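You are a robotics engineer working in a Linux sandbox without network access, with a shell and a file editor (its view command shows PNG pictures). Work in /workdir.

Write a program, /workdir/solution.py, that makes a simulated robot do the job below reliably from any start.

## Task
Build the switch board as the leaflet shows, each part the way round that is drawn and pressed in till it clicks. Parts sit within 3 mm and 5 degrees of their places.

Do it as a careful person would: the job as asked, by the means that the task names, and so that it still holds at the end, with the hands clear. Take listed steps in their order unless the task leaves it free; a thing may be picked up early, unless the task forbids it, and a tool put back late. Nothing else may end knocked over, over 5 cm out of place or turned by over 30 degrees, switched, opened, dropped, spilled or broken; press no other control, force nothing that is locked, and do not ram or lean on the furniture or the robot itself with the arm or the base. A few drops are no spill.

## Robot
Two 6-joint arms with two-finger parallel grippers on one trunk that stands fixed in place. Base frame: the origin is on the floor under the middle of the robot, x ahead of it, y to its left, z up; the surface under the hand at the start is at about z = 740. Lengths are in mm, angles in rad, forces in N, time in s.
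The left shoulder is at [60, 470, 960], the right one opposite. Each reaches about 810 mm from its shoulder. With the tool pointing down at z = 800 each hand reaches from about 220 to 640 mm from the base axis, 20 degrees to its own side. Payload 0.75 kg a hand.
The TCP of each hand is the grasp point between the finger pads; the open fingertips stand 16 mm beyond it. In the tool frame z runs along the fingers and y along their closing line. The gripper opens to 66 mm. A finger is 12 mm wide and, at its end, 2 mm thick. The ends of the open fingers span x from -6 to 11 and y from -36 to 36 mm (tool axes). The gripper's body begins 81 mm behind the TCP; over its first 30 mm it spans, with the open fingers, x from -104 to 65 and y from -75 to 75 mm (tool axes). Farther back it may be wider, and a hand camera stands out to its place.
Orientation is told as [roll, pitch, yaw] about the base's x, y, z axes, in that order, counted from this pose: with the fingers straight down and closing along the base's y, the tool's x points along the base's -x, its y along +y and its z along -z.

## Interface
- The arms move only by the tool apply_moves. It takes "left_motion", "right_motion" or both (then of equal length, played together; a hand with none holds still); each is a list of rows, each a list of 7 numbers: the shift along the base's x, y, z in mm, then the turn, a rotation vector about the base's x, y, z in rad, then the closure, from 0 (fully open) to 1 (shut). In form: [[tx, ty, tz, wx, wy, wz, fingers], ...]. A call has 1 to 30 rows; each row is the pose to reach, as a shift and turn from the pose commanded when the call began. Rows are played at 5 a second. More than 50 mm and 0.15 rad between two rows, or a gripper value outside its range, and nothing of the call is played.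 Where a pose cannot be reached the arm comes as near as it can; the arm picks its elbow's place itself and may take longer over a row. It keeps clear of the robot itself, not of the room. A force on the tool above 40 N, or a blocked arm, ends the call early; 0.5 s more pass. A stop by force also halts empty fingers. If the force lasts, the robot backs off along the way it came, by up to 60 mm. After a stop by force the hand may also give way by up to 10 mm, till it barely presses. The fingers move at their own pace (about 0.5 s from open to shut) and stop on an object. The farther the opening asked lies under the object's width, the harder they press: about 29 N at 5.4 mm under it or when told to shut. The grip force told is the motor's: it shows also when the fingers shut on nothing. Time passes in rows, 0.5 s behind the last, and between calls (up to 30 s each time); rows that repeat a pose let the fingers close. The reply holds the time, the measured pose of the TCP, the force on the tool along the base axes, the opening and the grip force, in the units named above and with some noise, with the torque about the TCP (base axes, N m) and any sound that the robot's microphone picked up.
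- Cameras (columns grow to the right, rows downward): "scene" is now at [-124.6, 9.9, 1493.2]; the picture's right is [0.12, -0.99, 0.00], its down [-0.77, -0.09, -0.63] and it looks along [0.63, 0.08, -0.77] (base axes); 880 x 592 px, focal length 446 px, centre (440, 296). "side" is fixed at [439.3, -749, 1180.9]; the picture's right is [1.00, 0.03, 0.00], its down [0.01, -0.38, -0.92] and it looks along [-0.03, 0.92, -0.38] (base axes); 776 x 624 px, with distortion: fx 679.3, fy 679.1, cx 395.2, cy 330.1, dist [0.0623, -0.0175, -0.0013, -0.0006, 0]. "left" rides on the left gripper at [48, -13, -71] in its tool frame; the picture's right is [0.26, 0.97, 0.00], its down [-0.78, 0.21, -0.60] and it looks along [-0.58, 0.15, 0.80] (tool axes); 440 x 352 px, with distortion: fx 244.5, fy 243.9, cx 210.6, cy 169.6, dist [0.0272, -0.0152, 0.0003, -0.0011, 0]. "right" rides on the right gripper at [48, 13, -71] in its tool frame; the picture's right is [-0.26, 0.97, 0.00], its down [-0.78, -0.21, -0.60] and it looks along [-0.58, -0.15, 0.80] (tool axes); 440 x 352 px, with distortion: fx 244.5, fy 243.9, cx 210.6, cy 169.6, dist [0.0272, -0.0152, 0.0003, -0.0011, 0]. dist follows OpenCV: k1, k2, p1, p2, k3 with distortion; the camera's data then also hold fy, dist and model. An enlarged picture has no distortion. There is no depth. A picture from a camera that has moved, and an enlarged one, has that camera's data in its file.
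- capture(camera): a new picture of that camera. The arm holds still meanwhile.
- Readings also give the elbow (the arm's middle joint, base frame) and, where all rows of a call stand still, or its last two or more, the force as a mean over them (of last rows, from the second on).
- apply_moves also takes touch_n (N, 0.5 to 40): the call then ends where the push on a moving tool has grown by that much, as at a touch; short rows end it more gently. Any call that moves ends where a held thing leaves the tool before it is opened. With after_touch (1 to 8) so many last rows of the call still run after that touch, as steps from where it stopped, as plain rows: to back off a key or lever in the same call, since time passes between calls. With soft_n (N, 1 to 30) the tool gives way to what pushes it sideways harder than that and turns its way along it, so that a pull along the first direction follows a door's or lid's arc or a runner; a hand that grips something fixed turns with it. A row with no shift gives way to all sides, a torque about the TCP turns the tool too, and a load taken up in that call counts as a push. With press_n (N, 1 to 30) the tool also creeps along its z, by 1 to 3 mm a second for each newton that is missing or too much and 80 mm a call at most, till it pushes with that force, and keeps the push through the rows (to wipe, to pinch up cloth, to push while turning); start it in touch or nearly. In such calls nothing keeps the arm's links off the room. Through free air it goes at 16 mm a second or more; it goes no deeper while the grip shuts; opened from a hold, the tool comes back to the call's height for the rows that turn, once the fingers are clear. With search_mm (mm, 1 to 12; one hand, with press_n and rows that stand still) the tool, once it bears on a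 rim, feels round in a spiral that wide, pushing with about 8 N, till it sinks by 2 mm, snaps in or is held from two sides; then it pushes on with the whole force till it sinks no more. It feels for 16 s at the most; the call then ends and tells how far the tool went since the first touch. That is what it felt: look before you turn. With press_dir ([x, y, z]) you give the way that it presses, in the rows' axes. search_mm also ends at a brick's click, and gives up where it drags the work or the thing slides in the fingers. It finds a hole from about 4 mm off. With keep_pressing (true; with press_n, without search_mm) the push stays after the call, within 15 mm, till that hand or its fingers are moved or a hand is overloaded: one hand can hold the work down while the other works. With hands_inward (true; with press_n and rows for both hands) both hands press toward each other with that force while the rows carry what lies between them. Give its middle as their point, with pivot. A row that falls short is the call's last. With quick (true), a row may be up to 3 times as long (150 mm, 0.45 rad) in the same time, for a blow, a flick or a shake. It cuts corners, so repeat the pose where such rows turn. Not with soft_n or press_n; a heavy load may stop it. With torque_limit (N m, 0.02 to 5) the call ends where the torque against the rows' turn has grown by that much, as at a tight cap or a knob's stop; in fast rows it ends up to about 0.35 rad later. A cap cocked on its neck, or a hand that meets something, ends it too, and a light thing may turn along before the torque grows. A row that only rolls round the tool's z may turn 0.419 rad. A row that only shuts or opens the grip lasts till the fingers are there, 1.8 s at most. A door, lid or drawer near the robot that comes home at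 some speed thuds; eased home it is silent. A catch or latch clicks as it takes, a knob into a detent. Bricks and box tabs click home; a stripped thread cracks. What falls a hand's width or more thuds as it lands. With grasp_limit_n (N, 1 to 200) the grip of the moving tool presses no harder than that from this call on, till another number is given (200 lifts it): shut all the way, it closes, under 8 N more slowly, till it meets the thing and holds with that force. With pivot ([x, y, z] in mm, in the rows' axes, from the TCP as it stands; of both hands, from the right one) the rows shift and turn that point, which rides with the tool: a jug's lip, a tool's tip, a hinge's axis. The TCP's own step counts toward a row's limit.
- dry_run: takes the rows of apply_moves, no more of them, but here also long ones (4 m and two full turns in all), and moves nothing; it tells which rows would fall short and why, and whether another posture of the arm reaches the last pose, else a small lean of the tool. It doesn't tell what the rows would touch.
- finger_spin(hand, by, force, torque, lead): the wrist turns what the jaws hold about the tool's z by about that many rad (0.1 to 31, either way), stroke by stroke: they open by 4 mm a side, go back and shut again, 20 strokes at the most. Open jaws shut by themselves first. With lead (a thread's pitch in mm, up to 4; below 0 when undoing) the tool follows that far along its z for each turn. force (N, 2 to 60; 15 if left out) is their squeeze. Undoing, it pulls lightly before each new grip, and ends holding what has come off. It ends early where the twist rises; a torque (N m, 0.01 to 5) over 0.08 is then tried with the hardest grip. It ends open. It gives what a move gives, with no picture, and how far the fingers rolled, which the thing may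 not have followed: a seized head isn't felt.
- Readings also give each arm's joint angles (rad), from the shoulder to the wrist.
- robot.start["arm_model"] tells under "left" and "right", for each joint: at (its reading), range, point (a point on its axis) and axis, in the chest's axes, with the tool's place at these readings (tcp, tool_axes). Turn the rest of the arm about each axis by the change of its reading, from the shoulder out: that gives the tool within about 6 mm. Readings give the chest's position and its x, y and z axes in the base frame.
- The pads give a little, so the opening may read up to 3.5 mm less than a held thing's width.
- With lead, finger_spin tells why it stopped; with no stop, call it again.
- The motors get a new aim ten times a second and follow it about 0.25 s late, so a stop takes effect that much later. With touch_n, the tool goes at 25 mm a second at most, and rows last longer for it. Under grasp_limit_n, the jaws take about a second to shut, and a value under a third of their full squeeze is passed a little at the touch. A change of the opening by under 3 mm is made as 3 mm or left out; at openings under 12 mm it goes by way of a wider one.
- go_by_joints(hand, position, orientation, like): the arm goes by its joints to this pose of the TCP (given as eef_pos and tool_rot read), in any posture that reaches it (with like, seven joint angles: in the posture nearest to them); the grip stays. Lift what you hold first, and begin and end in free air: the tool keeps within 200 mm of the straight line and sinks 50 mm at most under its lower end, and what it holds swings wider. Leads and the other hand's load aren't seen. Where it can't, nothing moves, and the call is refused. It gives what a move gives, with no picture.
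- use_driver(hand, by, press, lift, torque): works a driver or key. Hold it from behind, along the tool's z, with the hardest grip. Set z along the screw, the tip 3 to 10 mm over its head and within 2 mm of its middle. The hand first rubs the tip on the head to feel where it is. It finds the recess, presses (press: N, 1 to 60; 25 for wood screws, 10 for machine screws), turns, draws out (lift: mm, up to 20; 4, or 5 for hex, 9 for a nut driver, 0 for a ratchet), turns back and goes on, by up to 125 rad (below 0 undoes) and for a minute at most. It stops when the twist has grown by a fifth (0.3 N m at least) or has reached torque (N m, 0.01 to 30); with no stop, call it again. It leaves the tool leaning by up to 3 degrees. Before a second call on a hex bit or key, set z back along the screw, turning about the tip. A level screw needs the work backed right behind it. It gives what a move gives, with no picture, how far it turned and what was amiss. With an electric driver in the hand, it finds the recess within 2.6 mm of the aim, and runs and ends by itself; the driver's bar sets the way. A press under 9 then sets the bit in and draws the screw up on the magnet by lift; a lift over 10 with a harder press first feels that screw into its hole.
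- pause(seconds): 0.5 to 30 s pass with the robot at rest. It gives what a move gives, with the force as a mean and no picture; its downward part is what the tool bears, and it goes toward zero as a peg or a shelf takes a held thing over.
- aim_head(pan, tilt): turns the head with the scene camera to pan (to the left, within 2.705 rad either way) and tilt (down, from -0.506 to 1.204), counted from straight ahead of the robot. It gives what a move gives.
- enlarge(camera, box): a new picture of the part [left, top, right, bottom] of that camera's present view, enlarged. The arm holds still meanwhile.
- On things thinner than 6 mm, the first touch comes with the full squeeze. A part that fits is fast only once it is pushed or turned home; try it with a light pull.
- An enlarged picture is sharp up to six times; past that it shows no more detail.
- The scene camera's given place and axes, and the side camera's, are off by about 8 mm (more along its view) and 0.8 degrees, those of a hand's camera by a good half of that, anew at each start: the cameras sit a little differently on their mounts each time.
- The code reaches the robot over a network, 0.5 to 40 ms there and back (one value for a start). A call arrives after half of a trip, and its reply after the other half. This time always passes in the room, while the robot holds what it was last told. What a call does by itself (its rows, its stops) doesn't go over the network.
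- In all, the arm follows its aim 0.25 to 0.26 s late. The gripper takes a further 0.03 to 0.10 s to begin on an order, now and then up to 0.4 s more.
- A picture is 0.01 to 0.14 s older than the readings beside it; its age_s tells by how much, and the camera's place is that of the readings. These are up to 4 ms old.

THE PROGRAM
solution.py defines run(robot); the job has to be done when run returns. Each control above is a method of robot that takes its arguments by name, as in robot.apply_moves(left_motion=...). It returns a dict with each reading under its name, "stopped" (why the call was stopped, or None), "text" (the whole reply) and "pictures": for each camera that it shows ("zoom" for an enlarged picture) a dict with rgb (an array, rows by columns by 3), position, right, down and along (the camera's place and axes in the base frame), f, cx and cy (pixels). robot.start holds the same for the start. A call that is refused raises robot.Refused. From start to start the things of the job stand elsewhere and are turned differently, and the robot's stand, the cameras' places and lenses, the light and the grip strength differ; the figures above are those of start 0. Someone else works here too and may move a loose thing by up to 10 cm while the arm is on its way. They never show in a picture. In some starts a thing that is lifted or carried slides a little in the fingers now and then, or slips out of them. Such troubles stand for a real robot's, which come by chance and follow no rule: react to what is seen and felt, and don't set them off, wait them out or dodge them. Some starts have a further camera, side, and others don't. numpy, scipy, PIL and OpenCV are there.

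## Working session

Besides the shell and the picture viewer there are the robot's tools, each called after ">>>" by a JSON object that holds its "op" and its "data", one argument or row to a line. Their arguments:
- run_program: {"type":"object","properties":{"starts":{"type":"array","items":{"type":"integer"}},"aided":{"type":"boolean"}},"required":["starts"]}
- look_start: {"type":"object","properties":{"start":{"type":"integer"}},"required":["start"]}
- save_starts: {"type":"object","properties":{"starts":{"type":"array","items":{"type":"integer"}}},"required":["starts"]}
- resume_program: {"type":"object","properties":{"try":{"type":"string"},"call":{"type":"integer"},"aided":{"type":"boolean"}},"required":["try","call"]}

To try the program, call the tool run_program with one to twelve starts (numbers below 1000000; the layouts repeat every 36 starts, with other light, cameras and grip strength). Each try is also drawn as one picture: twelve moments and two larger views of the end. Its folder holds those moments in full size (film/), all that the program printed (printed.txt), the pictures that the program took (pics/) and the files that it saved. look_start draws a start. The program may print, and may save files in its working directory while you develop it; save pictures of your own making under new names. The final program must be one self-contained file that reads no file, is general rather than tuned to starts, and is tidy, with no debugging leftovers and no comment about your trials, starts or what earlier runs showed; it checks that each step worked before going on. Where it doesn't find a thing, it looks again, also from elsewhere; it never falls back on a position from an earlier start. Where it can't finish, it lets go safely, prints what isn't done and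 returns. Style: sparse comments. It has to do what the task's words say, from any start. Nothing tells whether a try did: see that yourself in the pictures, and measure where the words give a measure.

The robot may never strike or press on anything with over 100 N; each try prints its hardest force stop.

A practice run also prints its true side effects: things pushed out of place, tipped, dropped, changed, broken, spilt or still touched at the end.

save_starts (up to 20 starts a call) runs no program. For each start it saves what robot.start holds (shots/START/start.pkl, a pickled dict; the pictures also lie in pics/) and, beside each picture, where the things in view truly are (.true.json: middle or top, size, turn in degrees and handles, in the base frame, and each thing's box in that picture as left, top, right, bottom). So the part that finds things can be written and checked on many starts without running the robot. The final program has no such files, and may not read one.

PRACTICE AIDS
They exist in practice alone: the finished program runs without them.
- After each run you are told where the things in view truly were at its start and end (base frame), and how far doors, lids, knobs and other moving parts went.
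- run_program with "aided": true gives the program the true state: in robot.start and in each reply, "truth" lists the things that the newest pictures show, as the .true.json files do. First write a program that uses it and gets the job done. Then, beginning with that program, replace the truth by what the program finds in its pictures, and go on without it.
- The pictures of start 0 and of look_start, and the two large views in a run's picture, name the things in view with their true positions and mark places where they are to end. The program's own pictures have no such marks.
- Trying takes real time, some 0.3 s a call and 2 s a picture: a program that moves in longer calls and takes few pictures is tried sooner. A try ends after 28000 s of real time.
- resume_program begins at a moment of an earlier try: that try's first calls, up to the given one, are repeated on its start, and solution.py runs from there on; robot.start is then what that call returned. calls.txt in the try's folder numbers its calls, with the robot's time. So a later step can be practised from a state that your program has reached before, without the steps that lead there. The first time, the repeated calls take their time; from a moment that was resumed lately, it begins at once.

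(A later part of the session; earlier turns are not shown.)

```bash
cd /workdir && cat src/geom.py src/track.py src/parts.py
```

```text
import collections
import copy
import functools
import itertools

import cv2
import numpy as np
from scipy.optimize import linear_sum_assignment
from scipy.spatial import ConvexHull
from scipy.spatial.transform import Rotation

BENCH_Z = 740.0
BATTEN_Z = BENCH_Z + 14
X, Y, Z = np.eye(3)


# ---------------------------------------------------------------- poses

def pose(shift=(0, 0, 0), turn=(0, 0, 0)):
    T = np.eye(4)
    T[:3, :3] = cv2.Rodrigues(np.array(turn, float))[0]
    T[:3, 3] = shift
    return T


def flat(x, y, z, yaw=0.0):
    return pose((x, y, z), (0, 0, yaw))


def raised(T, height):
    return pose(height * Z) @ T


def inv(T):
    out = np.eye(4)
    out[:3, :3] = T[:3, :3].T
    out[:3, 3] = -T[:3, :3].T @ T[:3, 3]
    return out


def apply(T, points):
    return np.asarray(points, float) @ T[:3, :3].T + T[:3, 3]


def rotvec(T):
    return Rotation.from_matrix(T[:3, :3]).as_rotvec()


def twist(T):
    return np.r_[T[:3, 3], rotvec(T)]


def yaw_of(T):
    return np.arctan2(T[1, 0] - T[0, 1], T[0, 0] + T[1, 1])


def tilt_of(T):
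    return np.arccos(np.clip(T[2, 2], -1, 1))


def wrap(angle, period=2 * np.pi):
    return (angle + period / 2) % period - period / 2


def norm(v):
    return np.linalg.norm(v, axis=-1)


def unit(v):
    return v / np.maximum(norm(v), 1e-9)[..., None]
from geom import *


# ---------------------------------------------------------------- shapes

PAINT = {
    'bench': (105, 135, 115), 'white': (240, 245, 233), 'black': (40, 44, 42), 'slate': (68, 72, 72),
    'grey': (168, 178, 176), 'steel': (135, 142, 145), 'knob': (100, 108, 112), 'beige': (235, 222, 168),
    'blue': (48, 80, 160), 'green': (48, 135, 64), 'brass': (160, 135, 50), 'red': (215, 80, 78),
    'orange': (225, 150, 62), 'wood': (122, 80, 54), 'pine': (132, 98, 60), 'mark': (62, 64, 63),
}
PAINTS = list(PAINT)
COLOURS = np.array(list(PAINT.values()), float)
Solid = collections.namedtuple('Solid', 'paint corners rounding', defaults=[0.0])


def block(paint, length, width, z0, z1, x=0.0, y=0.0, rounding=0.0):
    corners = itertools.product((x - length / 2, x + length / 2), (y - width / 2, y + width / 2), (z0, z1))
    return Solid(paint, np.array(list(corners)), rounding)


def disc(paint, diameter, z0, z1, x=0.0, y=0.0, sides=12, top=None):
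    a = np.arange(sides) * 2 * np.pi / sides
    outward = np.c_[np.cos(a), np.sin(a)] / (1 + np.cos(np.pi / sides))
    rings = [np.c_[(x, y) + d * outward, np.full(sides, z)] for d, z in ((diameter, z0), (top or diameter, z1))]
    return Solid(paint, np.vstack(rings))


class Shape:
    """A rigid thing made of painted convex solids."""

    def __init__(self, *solids):
        planes, paints, first, edges = [], [], [], []
        for paint, corners, rounding in solids:
            hull = ConvexHull(corners)
            faces, face_of = np.unique(hull.equations.round(5) + 0.0, axis=0, return_inverse=True)
            first.append(len(planes))
            planes += list(faces)
            paints += [PAINTS.index(paint)] * len(faces)
            for i, k in itertools.product(range(len(face_of)), range(3)):
                sides = face_of[[i, hull.neighbors[i, k]]]
                if sides[0] < sides[1]:
                    edges.append([*corners[np.delete(hull.simplices[i], k)], *(rounding * faces[sides, :3])])
        self.planes, self.paints, self.first = np.array(planes), np.array(paints), np.array(first)
        self.edges = np.array(edges)
        self.solids = [solid.corners for solid in solids]
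        self.corners = np.vstack(self.solids)
        self.low, self.high = self.corners.min(0), self.corners.max(0)
        self.middle, self.radius = (self.low + self.high) / 2, norm(self.high - self.low) / 2

    def tracing(self, *solids):
        """The same shape, to be fitted by the edges of these solids alone."""
        shape = copy.copy(self)
        shape.edges = Shape(*solids).edges
        return shape

    def edge_points(self, step, eye):
        """Points along the edges, their directions, and the shift to where each edge shows if it is rounded."""
        counts = np.diff(np.r_[0, np.cumsum(norm(self.edges[:, 1] - self.edges[:, 0])) / step].round()).astype(int)
        which = np.repeat(np.arange(len(counts)), counts)
        share = (np.arange(len(which)) - (np.cumsum(counts) - counts)[which] + 0.5) / counts[which]
        a, b, m, n = self.edges[which].transpose(1, 0, 2)
        points = a + share[:, None] * (b - a)
        facing_m, facing_n = (((eye - points) * normal).sum(1, keepdims=True) for normal in (m, n))
        bulge = np.where(facing_m * facing_n < 0, m * abs(facing_n) + n * abs(facing_m), m + n)
        return points, unit(b - a), norm(m)[:, None] * unit(bulge) - m - n

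    def cast(self, origin, rays):
        """Distance to the first face that each ray meets, and that face."""
        slope = rays @ self.planes[:, :3].T + 1e-12
        t = -(self.planes[:, :3] @ origin + self.planes[:, 3]) / slope
        entering = np.where(slope < 0, t, -1e9)
        enter = np.maximum.reduceat(entering, self.first, axis=1)
        leave = np.minimum.reduceat(np.where(slope > 0, t, 1e9), self.first, axis=1)
        depth = np.where((enter < leave) & (enter > 0), enter, 1e9).min(1)
        return depth, np.abs(entering - depth[:, None]).argmin(1)

    def distance(self, points):
        """Lower bound of the distance from the surface, negative inside."""
        d = points @ self.planes[:, :3].T + self.planes[:, 3]
        return np.maximum.reduceat(d, self.first, axis=1).min(1)


def cast(things, origin, rays):
    """Depth, paint, face normal and owner of what each ray meets among (shape, pose) pairs."""
    depth = (BENCH_Z - origin[2]) / np.minimum(rays[:, 2], -1e-3)
    depth, paint, owner = depth + 30, np.zeros(len(rays), int), np.full(len(rays), -1)
    normal = np.tile(Z, (len(rays), 1))
    for k, (shape, T) in enumerate(things):
        centre = apply(T, shape.middle) - origin
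        near = np.flatnonzero(centre @ centre - np.maximum(rays @ centre, 0) ** 2 < shape.radius ** 2)
        if len(near):
            d, face = shape.cast(apply(inv(T), origin), rays[near] @ T[:3, :3])
            hit = d < depth[near]
            near, face = near[hit], face[hit]
            depth[near], paint[near], owner[near] = d[hit], shape.paints[face], k
            normal[near] = shape.planes[face, :3] @ T[:3, :3].T
    return depth, paint, normal, owner


def shaded(paint, normal):
    return COLOURS[paint] * (0.64 + 0.36 * np.maximum(normal[:, 2:], 0))


# ---------------------------------------------------------------- fitting shapes to pictures

class View:
    """A picture without distortion, and the pose of its camera."""

    def __init__(self, picture, blur=0.7):
        self.rgb = cv2.GaussianBlur(picture['rgb'].astype(np.float32), (0, 0), blur)
        self.f = picture['f']
        self.centre = np.array([picture['cx'], picture['cy']]) - 0.5
        self.size = np.array(self.rgb.shape[1::-1])
        self.told = np.eye(4)
        axes = np.c_[picture['right'], picture['down'], picture['along']]
        self.told[:3] = np.c_[Rotation.from_matrix(axes).as_matrix(), picture['position']]
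        self.T = self.told
        self.hidden = np.zeros(self.rgb.shape[:2], np.uint8)

    def project(self, points):
        p = apply(inv(self.T), points)
        return self.centre + self.f * p[..., :2] / np.maximum(p[..., 2:], 1.0)

    def rays(self, pixels):
        return unit(np.c_[(pixels - self.centre) / self.f, np.ones(len(pixels))]) @ self.T[:3, :3].T

    def sample(self, pixels, image=None):
        grid = pixels.astype(np.float32).reshape(len(pixels), -1, 2)
        image = self.rgb if image is None else image
        out = cv2.remap(image, grid, None, cv2.INTER_LINEAR, borderMode=cv2.BORDER_REPLICATE)
        return out.reshape(pixels.shape[:-1] + image.shape[2:])

    def shows(self, pixels, border=3):
        inside = ((pixels > border) & (pixels < self.size - 1 - border)).all(-1)
        column, row = np.moveaxis(np.clip(pixels.round().astype(int), 0, self.size - 1), -1, 0)
        return inside & (self.hidden[row, column] == 0)


class Outline:
    """The edges of some things that a view should show, with the change of colour across each."""

    def __init__(self, view, things, others=(), spacing=4.0):
        self.view = view
        origin = view.T[:3, 3]
        parts = []
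        for shape, T in things:
            eye = apply(inv(T), origin)
            p, d, shift = shape.edge_points(spacing * norm(shape.middle - eye) / view.f, eye)
            parts.append([apply(T, p), d @ T[:3, :3].T, apply(T, p + shift)])
        sharp, along, points = np.concatenate(parts, axis=1)
        keep = view.shows(view.project(sharp)) & (norm(np.cross(along, unit(sharp - origin))) > 0.3)
        scene = list(things) + list(others)
        keep[keep] = cast(scene, origin, unit(sharp[keep] - origin))[0] > norm(sharp[keep] - origin) - 0.3
        sharp, along, points = sharp[keep], along[keep], points[keep]
        pixels = view.project(sharp)
        across = unit(view.project(sharp + 0.1 * along) - pixels)[:, ::-1] * (1, -1)
        (depth0, paint0, normal0, _), (depth1, paint1, normal1, _) = (
            cast(scene, origin, view.rays(pixels + side * across)) for side in (-1.5, 1.5))
        step = shaded(paint1, normal1) - shaded(paint0, normal0)
        keep = (paint0 != paint1) | (norm(normal1 - normal0) > 0.6) | (np.abs(depth1 - depth0) > 25)
        self.points, self.across, self.step = points[keep], across[keep], step[keep]
        self.pixels = view.project(self.points)

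    def strength(self, slope):
        """How well colour slopes, given per edge point, agree with the expected change."""
        expected = np.einsum('nkc,nc->nk', slope, unit(self.step).astype(np.float32))
        doubt = np.clip(1.2 - norm(self.step) / 90, 0.0, 0.8)[:, None]
        return np.maximum(expected, doubt * norm(slope))

    def best_shifts(self, reach, count):
        """The shifts in the picture, up to reach pixels, at which the edges match best."""
        stride = max(1.0, reach / 14)
        image = cv2.GaussianBlur(self.view.rgb, (0, 0), 0.6 * stride)
        line = np.arange(-np.ceil(reach / stride), np.ceil(reach / stride) + 1) * stride
        shifts = np.stack(np.meshgrid(line, line), -1).reshape(-1, 2)
        at, half = self.pixels[:, None] + shifts, stride * self.across[:, None]
        s = self.strength(self.view.sample(at + half, image) - self.view.sample(at - half, image))
        score = (s / (s + 30)).mean(0) * (1 - 0.15 * (norm(shifts) / reach) ** 2)
        grid = score.reshape(len(line), -1)
        peaks = np.flatnonzero(grid >= cv2.dilate(grid, np.ones((3, 3))))
        return shifts[peaks[np.argsort(-score[peaks])[:count]]]

    def find(self, reach):
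        """Offsets and weights of the three best edges across each point."""
        line = np.arange(-np.ceil(reach) - 2, np.ceil(reach) + 3)
        at = self.pixels[:, None] + line[:, None] * self.across[:, None]
        side = self.across[:, None, ::-1] * (1, -1)
        profile = sum(self.view.sample(at + k * side) for k in (-1, 0, 1)) / 3
        s = self.strength(profile[:, 2:] - profile[:, :-2])
        before, middle, after = s[:, :-2], s[:, 1:-1], s[:, 2:]
        peak = (middle > before) & (middle >= after) & (middle > 4)
        offset = line[2:-2] + 0.5 * (after - before) / np.maximum(2 * middle - before - after, 1e-3) * peak
        weight = peak * middle ** 2 / (middle ** 2 + (9 + 0.12 * norm(self.step)[:, None]) ** 2)
        best = np.argsort(-weight, axis=1)[:, :3]
        return np.take_along_axis(offset, best, 1), np.take_along_axis(weight, best, 1)


def placed(T, things):
    return [(shape, T @ local) for shape, local in things]


class Fit:
    """Pose of a rigid group of things that best matches the edges in the views.

    sigma says how far (mm, rad) the pose may lie from the prior, along the prior's own axes."""

    def __init__(self, views, things, prior, sigma, others=(), start=None, reaches=(6, 3, 2), spacing=4.0):
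        self.T = prior if start is None else start
        self.score, self.count = 0.0, 0
        stiffness = np.diag(1 / np.square(sigma))
        self.cov = np.linalg.inv(stiffness)
        for reach in reaches:
            outlines = [Outline(view, placed(self.T, things), others, spacing) for view in views]
            found = [(o, apply(inv(self.T), o.points), *o.find(reach)) for o in outlines if len(o.points) > 5]
            if not found:
                self.score, self.count = 0.0, 0
                return
            for width in np.geomspace(reach * 0.7, max(0.6, reach * 0.2), 5):
                J, miss, weight = (np.concatenate(x) for x in zip(*(self.terms(*f, width) for f in found)))
                H = (J.T * weight) @ J / width ** 2 + stiffness
                step = np.linalg.solve(H, (J.T * weight) @ miss / width ** 2 - stiffness @ twist(inv(prior) @ self.T))
                self.T = self.T @ pose(step[:3], step[3:])
            self.score, self.count, self.cov = weight.mean(), len(weight), np.linalg.inv(H)

    def terms(self, outline, local, offsets, weights, width):
        view = outline.view
        C = inv(view.T) @ self.T
        p = apply(C, local)
        pixels = view.centre + view.f * p[:, :2] / p[:, 2:]
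        miss = offsets - ((pixels - outline.pixels) * outline.across).sum(1)[:, None]
        weights = weights * np.exp(-0.5 * (miss / width) ** 2)
        slope = np.c_[outline.across, -(outline.across * p[:, :2]).sum(1) / p[:, 2]] * view.f / p[:, 2:] @ C[:3, :3]
        mean = (miss * weights).sum(1) / (weights.sum(1) + 1e-9)
        return np.c_[slope, np.cross(local, slope)], mean, weights.max(1)


def search(view, things, prior, sigma, reach, others=(), count=4):
    """The best fit in one view when the things may show up to reach pixels from where they are expected."""
    outline = Outline(view, placed(prior, things), others, spacing=6)
    starts = [prior]
    if len(outline.points) > 10:
        depth = np.median(apply(inv(view.T), outline.points)[:, 2])
        starts = [pose(view.T[:3, :2] @ shift * depth / view.f) @ prior for shift in outline.best_shifts(reach, count)]
    reaches = (12, 7, 4, 2) if reach > 20 else (6, 3, 2)
    return max((Fit([view], things, prior, sigma, others, start, reaches) for start in starts), key=lambda f: f.score)


def mask(view, things, margin=4):
    """Leaves the part of a view that these things cover out of all fits."""
    u, v = np.meshgrid(np.arange(0, view.size[0], 4) + 1.5, np.arange(0, view.size[1], 4) + 1.5)
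    covered = cast(things, view.T[:3, 3], view.rays(np.c_[u.ravel(), v.ravel()]))[3].reshape(u.shape) >= 0
    covered = cv2.resize(covered.astype(np.uint8), None, fx=4, fy=4, interpolation=cv2.INTER_NEAREST)
    view.hidden = cv2.dilate(covered, np.ones((2 * margin + 1,) * 2))[:view.size[1], :view.size[0]]
from track import *


# ---------------------------------------------------------------- the kit
# Axes of every part as it sits in the board: x to the back, y to the left, z up.

def ring(paint, length, width, hole_length, hole_width, z0, z1, x=0.0, y=0.0):
    ends = [block(paint, (length - hole_length) / 2, width, z0, z1, x + s * (length + hole_length) / 4, y)
            for s in (-1, 1)]
    sides = [block(paint, length, (width - hole_width) / 2, z0, z1, x, y + s * (width + hole_width) / 4)
             for s in (-1, 1)]
    return ends + sides


def body(width):
    return block('black', 39.25, width, 0.8, 18)


def module(paint, slots=1):
    return [block(paint, 44.2, 22.3 * slots - 0.6, 17.8, 28.3), body(PITCH * slots - 4.5)]


def rocker(paint):
    profile = ((0, 28), (0, 28.7), (20, 32), (20, 28))
    return module(paint) + [Solid(paint, np.array([(s * x, y, z) for x, z in profile for y in (-9, 9)])) for s in (-1, 1)]


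def link(paint):
    screws = [disc('grey', 4.6, 21, 22, 0, 8.5 * k, sides=8) for k in range(-2, 3)]
    return [block(paint, 13.7, 49.7, 0.4, 14.8), block('brass', 8.9, 43.8, 14.8, 21)] + screws


def regulator():
    dots = [disc('mark', 2.4, 27, 28.4, 18.5 * np.cos(a), 18.5 * np.sin(a), sides=6) for a in np.arange(8) * np.pi / 4]
    return module('white', 2) + dots + [disc('grey', 6, 28, 34.5, sides=8), disc('grey', 6, 34.5, 38.5, sides=8, top=2.6)]


def grid_frame():
    solids = ring('steel', 166, 204, 129.8, 176.2, -4, 0)
    solids += [block('steel', 50.2, 204, -4, 0), block('grey', 11.4, 119.5, 0, 11.7)]
    for x, ribs in ((ROW, (2, 1, -1, -2, -3)), (-ROW, (3, 2, 1, -1, -2, -3))):
        solids += [block('steel', 41, 3.8, -4, 0, x, k * PITCH) for k in ribs]
    return solids


def back_box():
    solids = ring('wood', 166, 204, 151, 189, 5, 51.7) + [block('wood', 160, 200, 5, 9.6), block('pine', 194, 232, 0, 5)]
    for paint, y in (('blue', 45), ('green', -45)):
        solids += ring(paint, 21.3, 57.4, 15, 51, 9.6, 16.4, 0, y)
    for sx, sy in itertools.product((-1, 1), repeat=2):
        solids += [block('pine', 44, 13, 5, 21, sx * 74.5, sy * 109), block('pine', 13, 44, 5, 21, sx * 90, sy * 93.5)]
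    return solids


ROW, PITCH = 45.0, 22.5
PIN_HOLES = [disc('mark', 8.5, 27, 28.4, 11.1)] + [disc('mark', 6.2, 27, 28.4, -8.9, y) for y in (-9.5, 9.5)]
SHAPES = {
    'box': Shape(*back_box()),
    'frame': Shape(*grid_frame()),
    'cover': Shape(*ring('beige', 174, 212, 136.1, 181.4, -7, 0), *ring('beige', 43.9, 190, 13.9, 121.7, -7, 0)),
    'neutral link': Shape(*link('blue')),
    'earth link': Shape(*link('green')),
    'outlet': Shape(*module('white', 2), *PIN_HOLES),
    'regulator': Shape(*regulator()),
    'switch': Shape(*rocker('white')),
    'bell push': Shape(*rocker('beige'), disc('blue', 12, 28, 31.5)),
    'neon': Shape(*module('white'), block('red', 27.8, 13.8, 28, 29.6)),
    'aerial outlet': Shape(*module('grey'), disc('brass', 9.5, 28, 33.5), disc('mark', 6, 33, 33.6)),
    'fuse base': Shape(*ring('slate', 44.3, 21.9, 26.5, 10.4, 17.8, 28.5), body(18)),
    'fuse carrier': Shape(block('orange', 31, 13.5, 8, 18.7), block('grey', 26, 9.5, 0.6, 8)),
    'knob': Shape(disc('knob', 29.1, 0, 13.5, sides=24), disc('mark', 7, -0.1, 1)),
}
TELLTALES = {
    'outlet': SHAPES['outlet'].tracing(*PIN_HOLES),
    'regulator': SHAPES['regulator'].tracing(body(40.5)),
    'frame': SHAPES['frame'].tracing(block('steel', 41, 3.8, -4, 0, -ROW, -3 * PITCH)),
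}
FAMILIES = [{'outlet', 'regulator'}, {'switch', 'neon', 'aerial outlet', 'bell push'}]


class Thing:
    def __init__(self, kind, T):
        self.kind, self.shape, self.T = kind, SHAPES[kind], T
        self.large, self.quality = self.shape.radius > 60, 0.0

    @property
    def middle(self):
        return apply(self.T, self.shape.middle)

    @property
    def upright(self):
        """Whether it stands on the bench the way up that it sits in the board."""
        return tilt_of(self.T) < 0.1 and self.T[2, 3] < BENCH_Z + 3

    def distance(self, point):
        return self.shape.distance(apply(inv(self.T), [point]))[0]


def solids_of(things, but=()):
    return [(thing.shape, thing.T) for thing in things if thing not in but]


def look_alikes(kind):
    """Turns of a part that only small details tell apart."""
    quarters = {'outlet': (0, 1, 2, 3), 'regulator': (0, 1), 'frame': (0, 2)}.get(kind, (0,))
    return [flat(0, 0, 0, k * np.pi / 2) for k in quarters]


def telltale_score(view, kind, T, others):
    """How well the details show that tell a part's way round."""
    marks = [(TELLTALES[kind], np.eye(4))]
    return Fit([view], marks, T, np.repeat([0.02, 0.0002], 3), others, reaches=(3,), spacing=2).score


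def symmetries(kind):
    count = {'outlet': 1, 'frame': 1, 'knob': 24}.get(kind, 2)
    return [flat(0, 0, 0, k * 2 * np.pi / count) for k in range(count)]


class Step:
    """A place in the board. Entry and release are the heights over it at which the part engages and is let go."""

    def __init__(self, stage, kind, x, y, z, entry, release):
        self.stage, self.kind, self.place, self.entry, self.release = stage, kind, flat(x, y, z), entry, release
        self.thing = None


FRAME_Z = 55.7


def slot(stage, kind, row, column):
    return Step(stage, kind, row * ROW, column * PITCH, FRAME_Z - 17.8, 17.8, 12)


BACK, FRONT = 1, -1
STEPS = [
    Step(2, 'neutral link', 0, 45, 9.6, 6.8, 2), Step(2, 'earth link', 0, -45, 9.6, 6.8, 2),
    Step(3, 'frame', 0, 0, FRAME_Z, 7, 2),
    slot(4, 'outlet', BACK, 0), slot(4, 'outlet', BACK, 3), slot(4, 'regulator', FRONT, 0),
    slot(5, 'switch', BACK, 1.5), slot(5, 'switch', BACK, -1.5), slot(5, 'switch', FRONT, 2.5),
    slot(5, 'switch', FRONT, 3.5), slot(5, 'switch', FRONT, -1.5), slot(5, 'switch', FRONT, -3.5),
    slot(6, 'fuse base', BACK, -2.5), slot(6, 'neon', BACK, -3.5),
    slot(6, 'aerial outlet', FRONT, -2.5), slot(6, 'bell push', FRONT, 1.5),
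    Step(7, 'fuse carrier', ROW, -2.5 * PITCH, FRAME_Z + 2.7, 8, 3), Step(7, 'knob', -ROW, 0, FRAME_Z + 10.5, 10, 3),
    Step(8, 'cover', 0, 0, FRAME_Z + 7, 11.7, 12),
]


# ---------------------------------------------------------------- the gripper

TIP = np.array([3.4, 0.0, 16.2])


def finger(side, length, opening=0.0):
    return Solid('black', np.array([TIP + (x, side * (opening / 2 + y), -d) for d in (0, length)
                                    for x in (5.05 + 0.199 * d, -5.05 - 0.35 * d) for y in (0.098 * d, 1.42 + 0.454 * d)]))


FINGERS = {side: Shape(finger(side, 70)) for side in (-1, 1)}


def fingers(tool, opening):
    return [(shape, tool @ pose(side * opening / 2 * Y)) for side, shape in FINGERS.items()]


def finger_points(opening):
    depths = np.r_[0:24:3, 24:70:7]
    return np.array([TIP + (x, side * (opening / 2 + y), -d) for side in (-1, 1) for d in depths
                     for x in (5.05 + 0.199 * d, 0, -5.05 - 0.35 * d) for y in (0.098 * d, 1.42 + 0.454 * d)])


def lattice(low, high):
    return np.array(list(itertools.product(*(np.linspace(a, b, int((b - a) / 17) + 2) for a, b in zip(low, high)))))


HAND_POINTS = np.vstack([lattice(low, high) for low, high in (
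    ((-27, -75, -100), (15, 75, -83)), ((30, -21, -80), (54, 21, -66)), ((50, -21, -92), (65, 21, -79)),
    ((-105, -26, -110), (-60, 26, -94)), ((-117, -26, -130), (-102, 26, -114)), ((-30, -33, -230), (30, 33, -180)))])


def hand(tip, heading, tilt):
    """Tool pose with the fingertips at a point, pointing down but for a tilt toward the heading."""
    return flat(*tip, heading) @ pose(turn=(np.pi - tilt) * Y) @ pose(-TIP)
```

```bash
cd /workdir && cat src/kin.py src/arm.py src/world.py
```

```text
from parts import *


# ---------------------------------------------------------------- arm kinematics

SIDES = {'left': -1, 'right': 1}
UPPER_ARM, FOREARM, HAND = np.array([59.55, 0, 300]), 300.0, 199.8
Q_LOW = np.array([-3.05, -1.81, 0.26, -3.05, -1.83, -3.05])
Q_HIGH = np.array([3.05, 1.2217, 3.10, 3.05, 2.19, 3.05])


def shoulder(side):
    return np.array([60.0, -470.0 * SIDES[side], 960.0])


def chain(side, q):
    """Tool pose, and a point and the axis of each joint."""
    s = SIDES[side]
    T, points, axes = np.eye(4), [], []
    for offset, axis, angle in zip((shoulder(side), 0 * Z, UPPER_ARM, FOREARM * Z, 0 * Z, 0 * Z),
                                   (s * Z, Y, Y, s * Z, Y, s * Z), q):
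        T = T @ pose(offset, axis * angle)
        points.append(T[:3, 3])
        axes.append(T[:3, :3] @ axis)
    return T @ pose(HAND * Z), np.array(points), np.array(axes)


def forward(side, q):
    return chain(side, q)[0]


def jacobian(side, q, point=(0, 0, 0)):
    T, points, axes = chain(side, q)
    return np.c_[np.cross(axes, apply(T, point) - points), axes].T


def inverse(side, T, lift_limit):
    """Joint angles for tool poses, and the spare reach of the wrist in mm."""
    s = SIDES[side]
    x, y, high = np.moveaxis(T[..., :3, 3] - HAND * T[..., :3, 2] - shoulder(side), -1, 0)
    heading, out = np.arctan2(y, x), np.hypot(x, y)
    upper, bend = norm(UPPER_ARM), np.arctan2(UPPER_ARM[0], UPPER_ARM[2])
    elbow_out, elbow_high = upper * np.sin(lift_limit + bend), upper * np.cos(lift_limit + bend)
    limit = np.where(high > 2 * elbow_high, np.sqrt(np.maximum((upper + FOREARM) ** 2 - high ** 2, 1)),
                     elbow_out + np.sqrt(np.maximum(FOREARM ** 2 - (high - elbow_high) ** 2, 1)))
    spare, out = limit - out, np.minimum(out, limit - 0.5)
    span = np.clip(np.hypot(out, high), 10, upper + FOREARM - 0.01)
    lift = np.arctan2(out, high) - np.arccos((upper ** 2 + span ** 2 - FOREARM ** 2) / (2 * upper * span)) - bend
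    elbow = np.arccos((span ** 2 - upper ** 2 - FOREARM ** 2) / (2 * upper * FOREARM)) + bend
    h, pitch = heading[..., None], (lift + elbow)[..., None]
    outward = np.cos(h) * T[..., 0, :3] + np.sin(h) * T[..., 1, :3]
    a = np.cos(pitch) * outward - np.sin(pitch) * T[..., 2, :3]
    b = np.cos(h) * T[..., 1, :3] - np.sin(h) * T[..., 0, :3]
    c = np.sin(pitch) * outward + np.cos(pitch) * T[..., 2, :3]
    return np.stack([s * heading, lift, elbow, s * np.arctan2(b[..., 2], a[..., 2]),
                     np.arccos(np.clip(c[..., 2], -1, 1)), s * np.arctan2(c[..., 1], -c[..., 0])], -1), spare
from kin import *


# ---------------------------------------------------------------- one arm

DOWN = pose(turn=np.pi * Y)
JOINT_STIFFNESS = np.array([43, 265, 227, 78, 37, 10.4]) * 1000.0
JOINT_SAG = np.array([23.3, 6.07, 2.58, 12.5, 26.2, 96]) / 1e6
JOINT_SLACK = np.array([2.5, 11, 5, 2.2, 4, 2.5]) / 1000
HAND_WEIGHT, ELBOW_WEIGHT = 5.8, 3.3
FIRST_DOUBT = np.diag(np.repeat([0.035, 0.035, 12, 0.015, 1, 0.008], 3) ** 2)


class Setback(Exception):
    """A step did not work out and has to be tried afresh."""


def gap(goal, T, point=(0, 0, 0)):
    """Shift of a point and turn, both along the base axes, that take T to goal."""
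    return np.r_[apply(goal, point) - apply(T, point), rotvec(goal @ inv(T))]


def between(A, B, share):
    T = pose(turn=share * rotvec(B @ inv(A))) @ A
    T[:3, 3] = A[:3, 3] + share * (B - A)[:3, 3]
    return T


class Arm:
    """Moves one arm in true poses: learns its calibration errors and takes up the slack in its joints."""

    def __init__(self, robot, side, heard):
        self.robot, self.side, self.heard = robot, side, heard
        self.errors, self.doubt, self.parked = np.zeros(18), FIRST_DOUBT, False
        self.read(robot.start)
        self.anchor()
        self.closure = 1 - min(self.opening, 66) / 66
        self.told_mount = inv(forward(side, self.q)) @ View(robot.start['pictures'][side]).told
        self.mount, self.mount_score = self.told_mount, 0.3

    def read(self, reply):
        self.q = np.delete(reply[self.side + '_joint angles'], 2)
        T = pose(reply[self.side + '_eef_pos'], Rotation.from_euler('xyz', reply[self.side + '_tool_rot']).as_rotvec())
        self.sharpen(T @ DOWN)
        self.opening = reply[self.side + '_opening']
        self.force = np.array(reply[self.side + '_contact_force'])
        self.reply = reply
        for line in reply['text'].splitlines():
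            if line.startswith('heard'):
                self.heard.update({sound: line.count(sound) for sound in ('snap', 'pop')})
                print('   ', line)  # DEV

    def sharpen(self, T):
        """Refines the rounded joint readings with a reading of the tool's pose."""
        scale = np.repeat([0.15, 0.0007], 3)
        A = np.vstack([jacobian(self.side, self.q) / scale[:, None], np.eye(6) / 0.0015])
        miss = np.r_[gap(T, forward(self.side, self.q)) / scale, np.zeros(6)]
        self.q = self.q + np.linalg.lstsq(A, miss, rcond=None)[0]

    def tool_at(self, q):
        e = self.errors
        foot = pose(shoulder(self.side))
        return foot @ pose(e[6:9], e[9:12]) @ inv(foot) @ forward(self.side, q + e[:6]) @ pose(e[12:15], e[15:])

    def solve(self, T):
        """Joint readings for true tool poses, and the spare reach."""
        e = self.errors
        foot = pose(shoulder(self.side))
        local = foot @ inv(pose(e[6:9], e[9:12])) @ inv(foot) @ T @ inv(pose(e[12:15], e[15:]))
        q, spare = inverse(self.side, local, Q_HIGH[1] + e[1])
        return q - e[:6], spare

    def solve_near(self, T, like):
        q = self.solve(T)[0] + self.errors[:6]
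        postures = [posture - self.errors[:6] for posture in (q, np.r_[q[:3], q[3] + np.pi, -q[4], q[5] + np.pi])]
        return like + min((wrap(posture - like) for posture in postures), key=lambda change: np.abs(change).sum())

    @property
    def tool(self):
        return self.tool_at(self.q)

    def sensitivity(self):
        T, base = self.tool, np.eye(6)
        base[:3, 3:] = np.cross(np.eye(3), T[:3, 3] - shoulder(self.side)).T
        return np.c_[jacobian(self.side, self.q + self.errors[:6]), base, np.kron(np.eye(2), T[:3, :3])]

    def learn(self, true_tool, cov):
        """Updates the joint, base and tool errors from one measured pose of the tool."""
        prior = self.errors
        for _ in range(3):
            H = self.sensitivity()
            gain = self.doubt @ H.T @ np.linalg.inv(H @ self.doubt @ H.T + cov + np.diag(np.repeat([0.6, 0.003], 3) ** 2))
            self.errors = prior + gain @ (gap(true_tool, self.tool) + H @ (self.errors - prior))
        self.doubt = self.doubt - gain @ H @ self.doubt + 2e-4 * FIRST_DOUBT

    def give(self, q):
        """How far the joints sag under the arm's weight, and how far friction keeps them behind their aim."""
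        torque = -HAND_WEIGHT * jacobian(self.side, q, -145 * Z)[2]
        torque[1] += ELBOW_WEIGHT * (UPPER_ARM[0] * np.cos(q[1]) + UPPER_ARM[2] * np.sin(q[1]))
        slack = JOINT_SLACK.copy()
        slack[1] += 1e-6 * abs(torque[1])
        return torque * JOINT_SAG, slack

    def anchor(self):
        self.aim, self.way = self.q - self.give(self.q)[0], np.zeros(6)

    def follow(self, path, opening=None, force=(0, 0, 0), free=True, **options):
        """Plays a list of joint targets, each led by sag and slack and by the spring of the given force."""
        if opening is not None:
            self.closure = float(np.clip(1 - opening / 66, 0, 1))
        aims, before = [], self.q
        for q in path:
            moving = np.abs(q - before) > 0.001
            self.way, before = np.where(moving, np.sign(q - before), self.way), np.where(moving, q, before)
            sag, slack = self.give(q)
            spring = np.array(force, float) @ jacobian(self.side, q, TIP)[:3] / JOINT_STIFFNESS
            aims.append(np.clip(q - sag + self.way * slack + spring, Q_LOW, Q_HIGH))
        rows = []
        for a, b in zip([self.aim] + aims, aims):
            for count in itertools.count(int(np.abs(b - a).max() / 0.25) + 1):
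                line = np.linspace(a, b, count + 1)
                poses = [forward(self.side, q) for q in line]
                steps = np.array([gap(B, A) for A, B in zip(poses, poses[1:])])
                if norm(steps[:, :3]).max() < 45 and norm(steps[:, 3:]).max() < 0.145:
                    break
            rows += list(line[1:])
        last = norm(steps[-1, :3]) + 200 * norm(steps[-1, 3:])
        rows += rows[-1:] * (4 if last > 12 else 2 if last > 2 else 1)
        start = self.q
        for k in range(0, len(rows), 30):
            origin = forward(self.side, self.aim)
            self.aim = rows[k:k + 30][-1]
            self.play([gap(forward(self.side, q), origin) for q in rows[k:k + 30]], **options)
        LOG.append(dict(side=self.side, goal=path[-1], aim=self.aim, way=self.way, q=self.q, start=start, free=free, tool=self.tool, force=self.force, push=force, text=self.reply['text'], tag=TAG[0]))  # DEV
        if free:
            sag, slack = self.give(self.q)
            lead = self.aim + sag - self.q
            moved = (self.q - start) * self.way > 0.002
            self.aim = self.aim + 0.7 * (np.where(moved, self.way * slack, np.clip(lead, -slack, slack)) - lead)

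    def play(self, rows, **options):
        motion = [[*map(float, row), self.closure] for row in rows]
        reply = self.robot.apply_moves(**{self.side + '_motion': motion}, **options)
        self.read(reply)
        if reply['stopped'] or 'out of reach' in reply['text']:
            self.anchor()
            raise Setback(reply['stopped'] or 'a pose was out of reach')

    def line(self, start, goal, step=30.0):
        """Joint targets on the straight way from the given joint angles to a tool pose."""
        A = self.tool_at(start)
        miss = gap(goal, A)
        count = int(max(norm(miss[:3]) / step, norm(miss[3:]) / 0.12)) + 1
        path = [start]
        for k in range(count):
            path.append(self.solve_near(between(A, goal, (k + 1) / count), path[-1]))
        return path[1:]

    def move(self, goal, step=30.0, **options):
        self.follow(self.line(self.q, goal, step), **options)

    def lift(self, height, step=8.0):
        self.move(raised(self.tool, height), step)

    def within_reach(self, goal, pivot):
        """Leans a tool pose about a point by as little as brings it within reach."""
        about, axis = pose(pivot), np.cross(unit((pivot - shoulder(self.side)) * (1, 1, 0)), Z)
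        for angle in np.arange(0, 0.13, 0.01):
            leaning = about @ pose(turn=angle * axis) @ inv(about) @ goal
            if self.solve(leaning)[1] > 2.5:
                return leaning
        raise Setback('the place is out of reach with this grip')

    def lower(self, goal, within=0.8):
        """Comes down on a pose in ever smaller steps, since a joint that turns back is less exact."""
        for attempt in range(8):
            miss = gap(goal, self.tool, TIP)
            if max(norm(miss[:2]), abs(miss[2]), 40 * norm(miss[3:])) < within * (1 + 0.2 * max(attempt - 4, 0)):
                return
            self.move(raised(goal, 0.27 * max(-miss[2] - 1, 0)), 2 + abs(miss[2]) / 5)

    def grip(self, opening, **options):
        self.closure = float(np.clip(1 - opening / 66, 0, 1))
        self.play(np.zeros((2, 6)), **options)

    def look(self, box=(0, 0, 440, 352)):
        picture = self.robot.enlarge(camera=self.side, box=[float(v) for v in box])['pictures']['zoom']
        view = View(picture)
        self.sharpen(view.told @ inv(self.told_mount))
        view.T = self.tool @ self.mount
        mask(view, fingers(self.tool, self.opening), 2)
        LOG.append(dict(side=self.side, pic=1, T=view.T, tool=self.tool, q=self.q, opening=self.opening, tag=TAG[0], time=self.reply['time_s']))  # DEV
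        return view

    def calibrate_camera(self):
        """Finds the true mount of the hand camera from the outline of the open fingers."""
        view = self.look()
        view.hidden[:] = 0
        whole, ends = ([finger(side, length, self.opening) for side in (-1, 1)] for length in (70, 36))
        tool, shape = flat(0, 0, 1000) @ DOWN, Shape(*whole).tracing(*ends)
        view.T = tool @ self.told_mount
        fit = max((search(view, [(shape, np.eye(4))], pose(depth * view.T[:3, 2]) @ tool, np.repeat([8, 0.006], 3), 55)
                   for depth in (-16, -8, 0, 8, 16)), key=lambda f: f.score)
        print('camera', self.side, round(fit.score, 2))  # DEV
        if fit.score > self.mount_score:
            self.mount, self.mount_score = inv(fit.T) @ view.T, fit.score

    def locate(self, things, held=()):
        """Takes a picture, and learns from the known things in it where the hand truly is."""
        view = self.look()
        mask(view, fingers(self.tool, self.opening) + list(held))
        H, pivot = self.sensitivity(), pose(self.tool[:3, 3])
        for doubt, least in ((self.doubt, 0.3), (self.doubt + 0.1 * FIRST_DOUBT, 0.45)):
            spread = H @ doubt @ H.T + np.diag(np.repeat([1.5, 0.007], 3) ** 2)
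            sigma = 1.5 * np.sqrt(np.diag(spread))
            reach = np.clip(2.5 * norm(sigma[:3]), 10, 80)
            fit = search(view, placed(inv(pivot), things), pivot, sigma, reach, count=2 + int(reach / 10))
            seen = pivot @ inv(fit.T) @ self.tool
            miss = gap(seen, self.tool)
            print('locate', self.side, round(fit.score, 2), fit.count, round(reach), miss[:3].round(1), np.degrees(miss[3:]).round(1))  # DEV
            if fit.score > least and fit.count > 60 and miss @ np.linalg.solve(spread + 4 * fit.cov, miss) < 30:
                self.doubt = doubt
                self.learn(seen, 4 * fit.cov)
                break
        view.T = self.tool @ self.mount
        mask(view, fingers(self.tool, self.opening), 2)
        return view


LOG, TAG = [], [None]  # DEV
from survey import *


# ---------------------------------------------------------------- what lies where

CELL, MAP_CORNER = 2.0, np.array([-100.0, -900.0])
MAP = MAP_CORNER + CELL * np.moveaxis(np.mgrid[:550, :900], 0, -1)
SIDES_UP = [pose(turn=np.pi / 2 * axis) for axis in (0 * X, X, -X, Y, -Y, 2 * X)]


def cell_of(points):
    index = ((points[..., :2] - np.float32(MAP_CORNER)) / CELL + 0.5).astype(np.int32)
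    return np.clip(index[..., 0], 0, len(MAP) - 1) * MAP.shape[1] + np.clip(index[..., 1], 0, MAP.shape[1] - 1)


def stances(shape, sides_up, count, span=2 * np.pi, floor=BENCH_Z):
    """Poses in which a shape stands on the floor, with its middle over the origin."""
    standing = [pose(np.r_[-apply(side, shape.middle)[:2], floor - apply(side, shape.corners)[:, 2].min()]) @ side
                for side in sides_up]
    if 0 <= shape.low[2] < 1:
        standing[0][2, 3] = floor
    return [flat(0, 0, 0, k * span / count) @ T for T in standing for k in range(count)]


def heights(solids):
    """Map of the tops of convex solids."""
    layer = np.full(MAP.shape[:2], BENCH_Z, np.float32)
    for points in sorted(solids, key=lambda p: p[:, 2].max()):
        outline = cv2.convexHull(np.int32(16 * (points[:, 1::-1] - MAP_CORNER[::-1]) / CELL))
        cv2.fillConvexPoly(layer, outline, float(points[:, 2].max()), shift=4)
    return layer


def room_in(free):
    return CELL * cv2.distanceTransform(np.uint8(free), cv2.DIST_L2, 5)


class Terrain:
    """The heights of everything on the bench but one thing."""

    def __init__(self, world, but=None):
        solids = [apply(T, solid) for shape, T in solids_of(world.things, [but]) for solid in shape.solids]
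        self.bench, self.known = world.bench, heights(solids)
        self.height = np.maximum(world.clutter, self.known)
        self.widened = {margin: grow(self.height, int(margin / CELL)) for margin in (0, 4, 12)}

    def clearance(self, points, margin):
        """Least height of each set of points over whatever lies within the margin of them."""
        return (points[..., 2] - self.widened[margin].take(cell_of(points))).min(-1)

    def free_places(self, thing, sides_up):
        """Poses in which a thing could be set down for a new grip."""
        floor = BATTEN_Z if thing.large else BENCH_Z
        room = room_in(self.bench & (self.known == BENCH_Z) & (self.height <= floor))
        size = thing.shape.high - thing.shape.low
        merit = np.minimum(room, thing.shape.radius + 35) - 0.05 * norm(MAP - (350, 0))
        merit[(room < size[:2].min() / 2 + 5) | (MAP[..., 0] > (680 if thing.large else 560))] = -np.inf
        x, y = np.meshgrid(*np.linspace(thing.shape.low, thing.shape.high, 15).T[:2])
        footprint = np.r_[np.c_[x.ravel(), y.ravel(), 0 * x.ravel()], thing.shape.corners]
        places = []
        for _ in range(20):
            if merit.max() > -np.inf:
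                spot = MAP.reshape(-1, 2)[merit.argmax()]
                merit[norm(MAP - spot) < (30 if thing.large else 60)] = -np.inf
                places += [flat(*spot, 0) @ T for T in stances(thing.shape, sides_up, 16, floor=floor)]
        return [T for T in places if room.take(cell_of(apply(T, footprint))).min() > (4 if thing.large else 10)]


class World:
    """The box, the parts and the clutter, in axes that are levelled on the box."""

    def __init__(self):
        self.things, self.fitted = [], []
        self.correction = np.eye(4)

    @property
    def loose(self):
        return [thing for thing in self.things if thing not in self.fitted]

    def missing(self):
        kinds = ['box'] + [step.kind for step in STEPS]
        for thing in self.things:
            kinds.remove(thing.kind)
        return sorted(kinds, key=lambda kind: -SHAPES[kind].radius)

    def survey(self, tiles):
        """Brings the places of the loose parts and the clutter up to date from the head's pictures."""
        view = Overview(tiles, self.correction)
        first = not self.things
        if first:
            self.find_box(view)
        for thing in self.loose:
            seen = view.examine(thing.kind, thing.T, (3, 3, 1, 0.02, 0.02, 0.1), solids_of(self.things, [thing]))
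            if seen.quality > max(0.18, 0.7 * thing.quality):
                thing.T = seen.T
            else:
                self.things.remove(thing)
        self.find_parts(view, SIDES_UP[:1] if first else SIDES_UP)
        self.map_clutter(view)
        return view

    def find_large(self, view, kind, floor, sigma):
        others = solids_of(self.things)
        where = cv2.blur(np.float32(view.bench & ~view.bare), (40, 40)) > 0.4
        turns = stances(SHAPES[kind], SIDES_UP[:1], 24, (2 if kind == 'box' else 1) * np.pi, floor)
        found = [Thing(kind, None)]
        for T in view.guesses(SHAPES[kind], turns, where, 4):
            for start in (T, self.resting(view, SHAPES[kind], T))[:2 if others else 1]:
                if best_of(found).quality < 0.45:
                    found += view.identify([kind], view.examine(kind, start, sigma, others).T, sigma, others)
        return [thing for thing in [best_of(found)] if thing.quality > (0.13 if kind == 'box' else 0.3)]

    def find_box(self, view):
        sigma = (10, 10, 10, 0.02, 0.02, 0.2)
        found = self.find_large(view, 'box', BENCH_Z, sigma)
        if not found:
            raise Setback('the box is not in sight')
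        box = found[0]
        for _ in range(3):
            level = flat(*box.T[:2, 3], BENCH_Z, yaw_of(box.T))
            self.correction = level @ inv(box.T) @ self.correction
            view.T = self.correction @ view.told
            box = view.examine('box', level, sigma, [])
        box.T = level
        self.things, self.fitted = [box], [box]

    def resting(self, view, shape, T):
        """Slides a pose on the bench along the line of sight onto whatever large thing is in the way."""
        eye, middle = view.T[:3, 3], apply(T, shape.middle)
        rays = unit(apply(T, shape.corners) - eye)
        depth, _, normal, owner = cast(solids_of(t for t in self.things if t.large or t in self.fitted), eye, rays)
        level = np.where((owner >= 0) & (normal[:, 2] > 0.8), eye[2] + depth * rays[:, 2], BENCH_Z)
        rise = np.percentile(level, 80 if shape.radius > 60 else 50) - BENCH_Z
        return pose(rise * (eye - middle) / (eye - middle)[2]) @ T

    def find_parts(self, view, sides_up):
        for kind in self.missing():
            if SHAPES[kind].radius > 60:
                self.things += self.find_large(view, kind, BATTEN_Z, (10, 10, 15, 0.08, 0.08, 0.2))
        kinds = [kind for kind in self.missing() if SHAPES[kind].radius < 60]
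        where = (grow(view.bench, 7) > 0) & (cv2.blur(np.float32(view.bare), (5, 5)) < 0.6)
        where &= (grow(view.bare | view.covered(solids_of(self.things), 0), 25) > 0) & view.unexplained(solids_of(self.things))
        upright = len(sides_up) == 1
        turns = {kind: stances(SHAPES[kind], sides_up, 12, np.pi) for kind in kinds}
        sigma = (5, 5, 1, 0.005, 0.005, 0.2) if upright else (4, 4, 4, 0.15, 0.15, 0.15)
        settle = (lambda shape, T: T) if upright else (lambda shape, T: self.resting(view, shape, T))
        self.things += view.detect(kinds, turns, sigma, where, solids_of(self.things), settle)

    def map_clutter(self, view):
        """Estimates the heights of all that is not part of the job from its width."""
        pixels = (view.project(np.dstack([MAP, np.full(MAP.shape[:2], BENCH_Z + 5)])) + 0.5) / COARSE - 0.5

        def on_map(marks):
            return cv2.remap(np.uint8(marks), np.float32(pixels), None, cv2.INTER_NEAREST)

        strange = on_map(view.bench & ~view.bare & ~view.covered(solids_of(self.things), 2))
        strange = cv2.morphologyEx(strange, cv2.MORPH_OPEN, np.ones((4, 4)))
        self.bench = room_in(on_map(view.bench)) > 15
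        height = np.maximum(2.2 * grow(room_in(strange), 8), 22)
        wooden = cv2.blur(np.float32(on_map(view.like[PAINTS.index('pine')] > 0.3)), (11, 11)) > 0.1
        self.clutter = np.where(strange & self.bench, np.where(wooden & (height < 36), BATTEN_Z, BENCH_Z + height), BENCH_Z)
        for thing in self.loose:
            if thing.large:
                corners = apply(thing.T, thing.shape.corners)
                under = grow(heights([corners]), 4) > BENCH_Z
                self.clutter[under] = np.clip(corners[:, 2].min(), BENCH_Z + 1, BATTEN_Z)
        self.clutter[MAP[..., 0] < 160] = 835
        for side in SIDES:
            self.clutter[norm(MAP - shoulder(side)[:2]) < 110] = 1000
```

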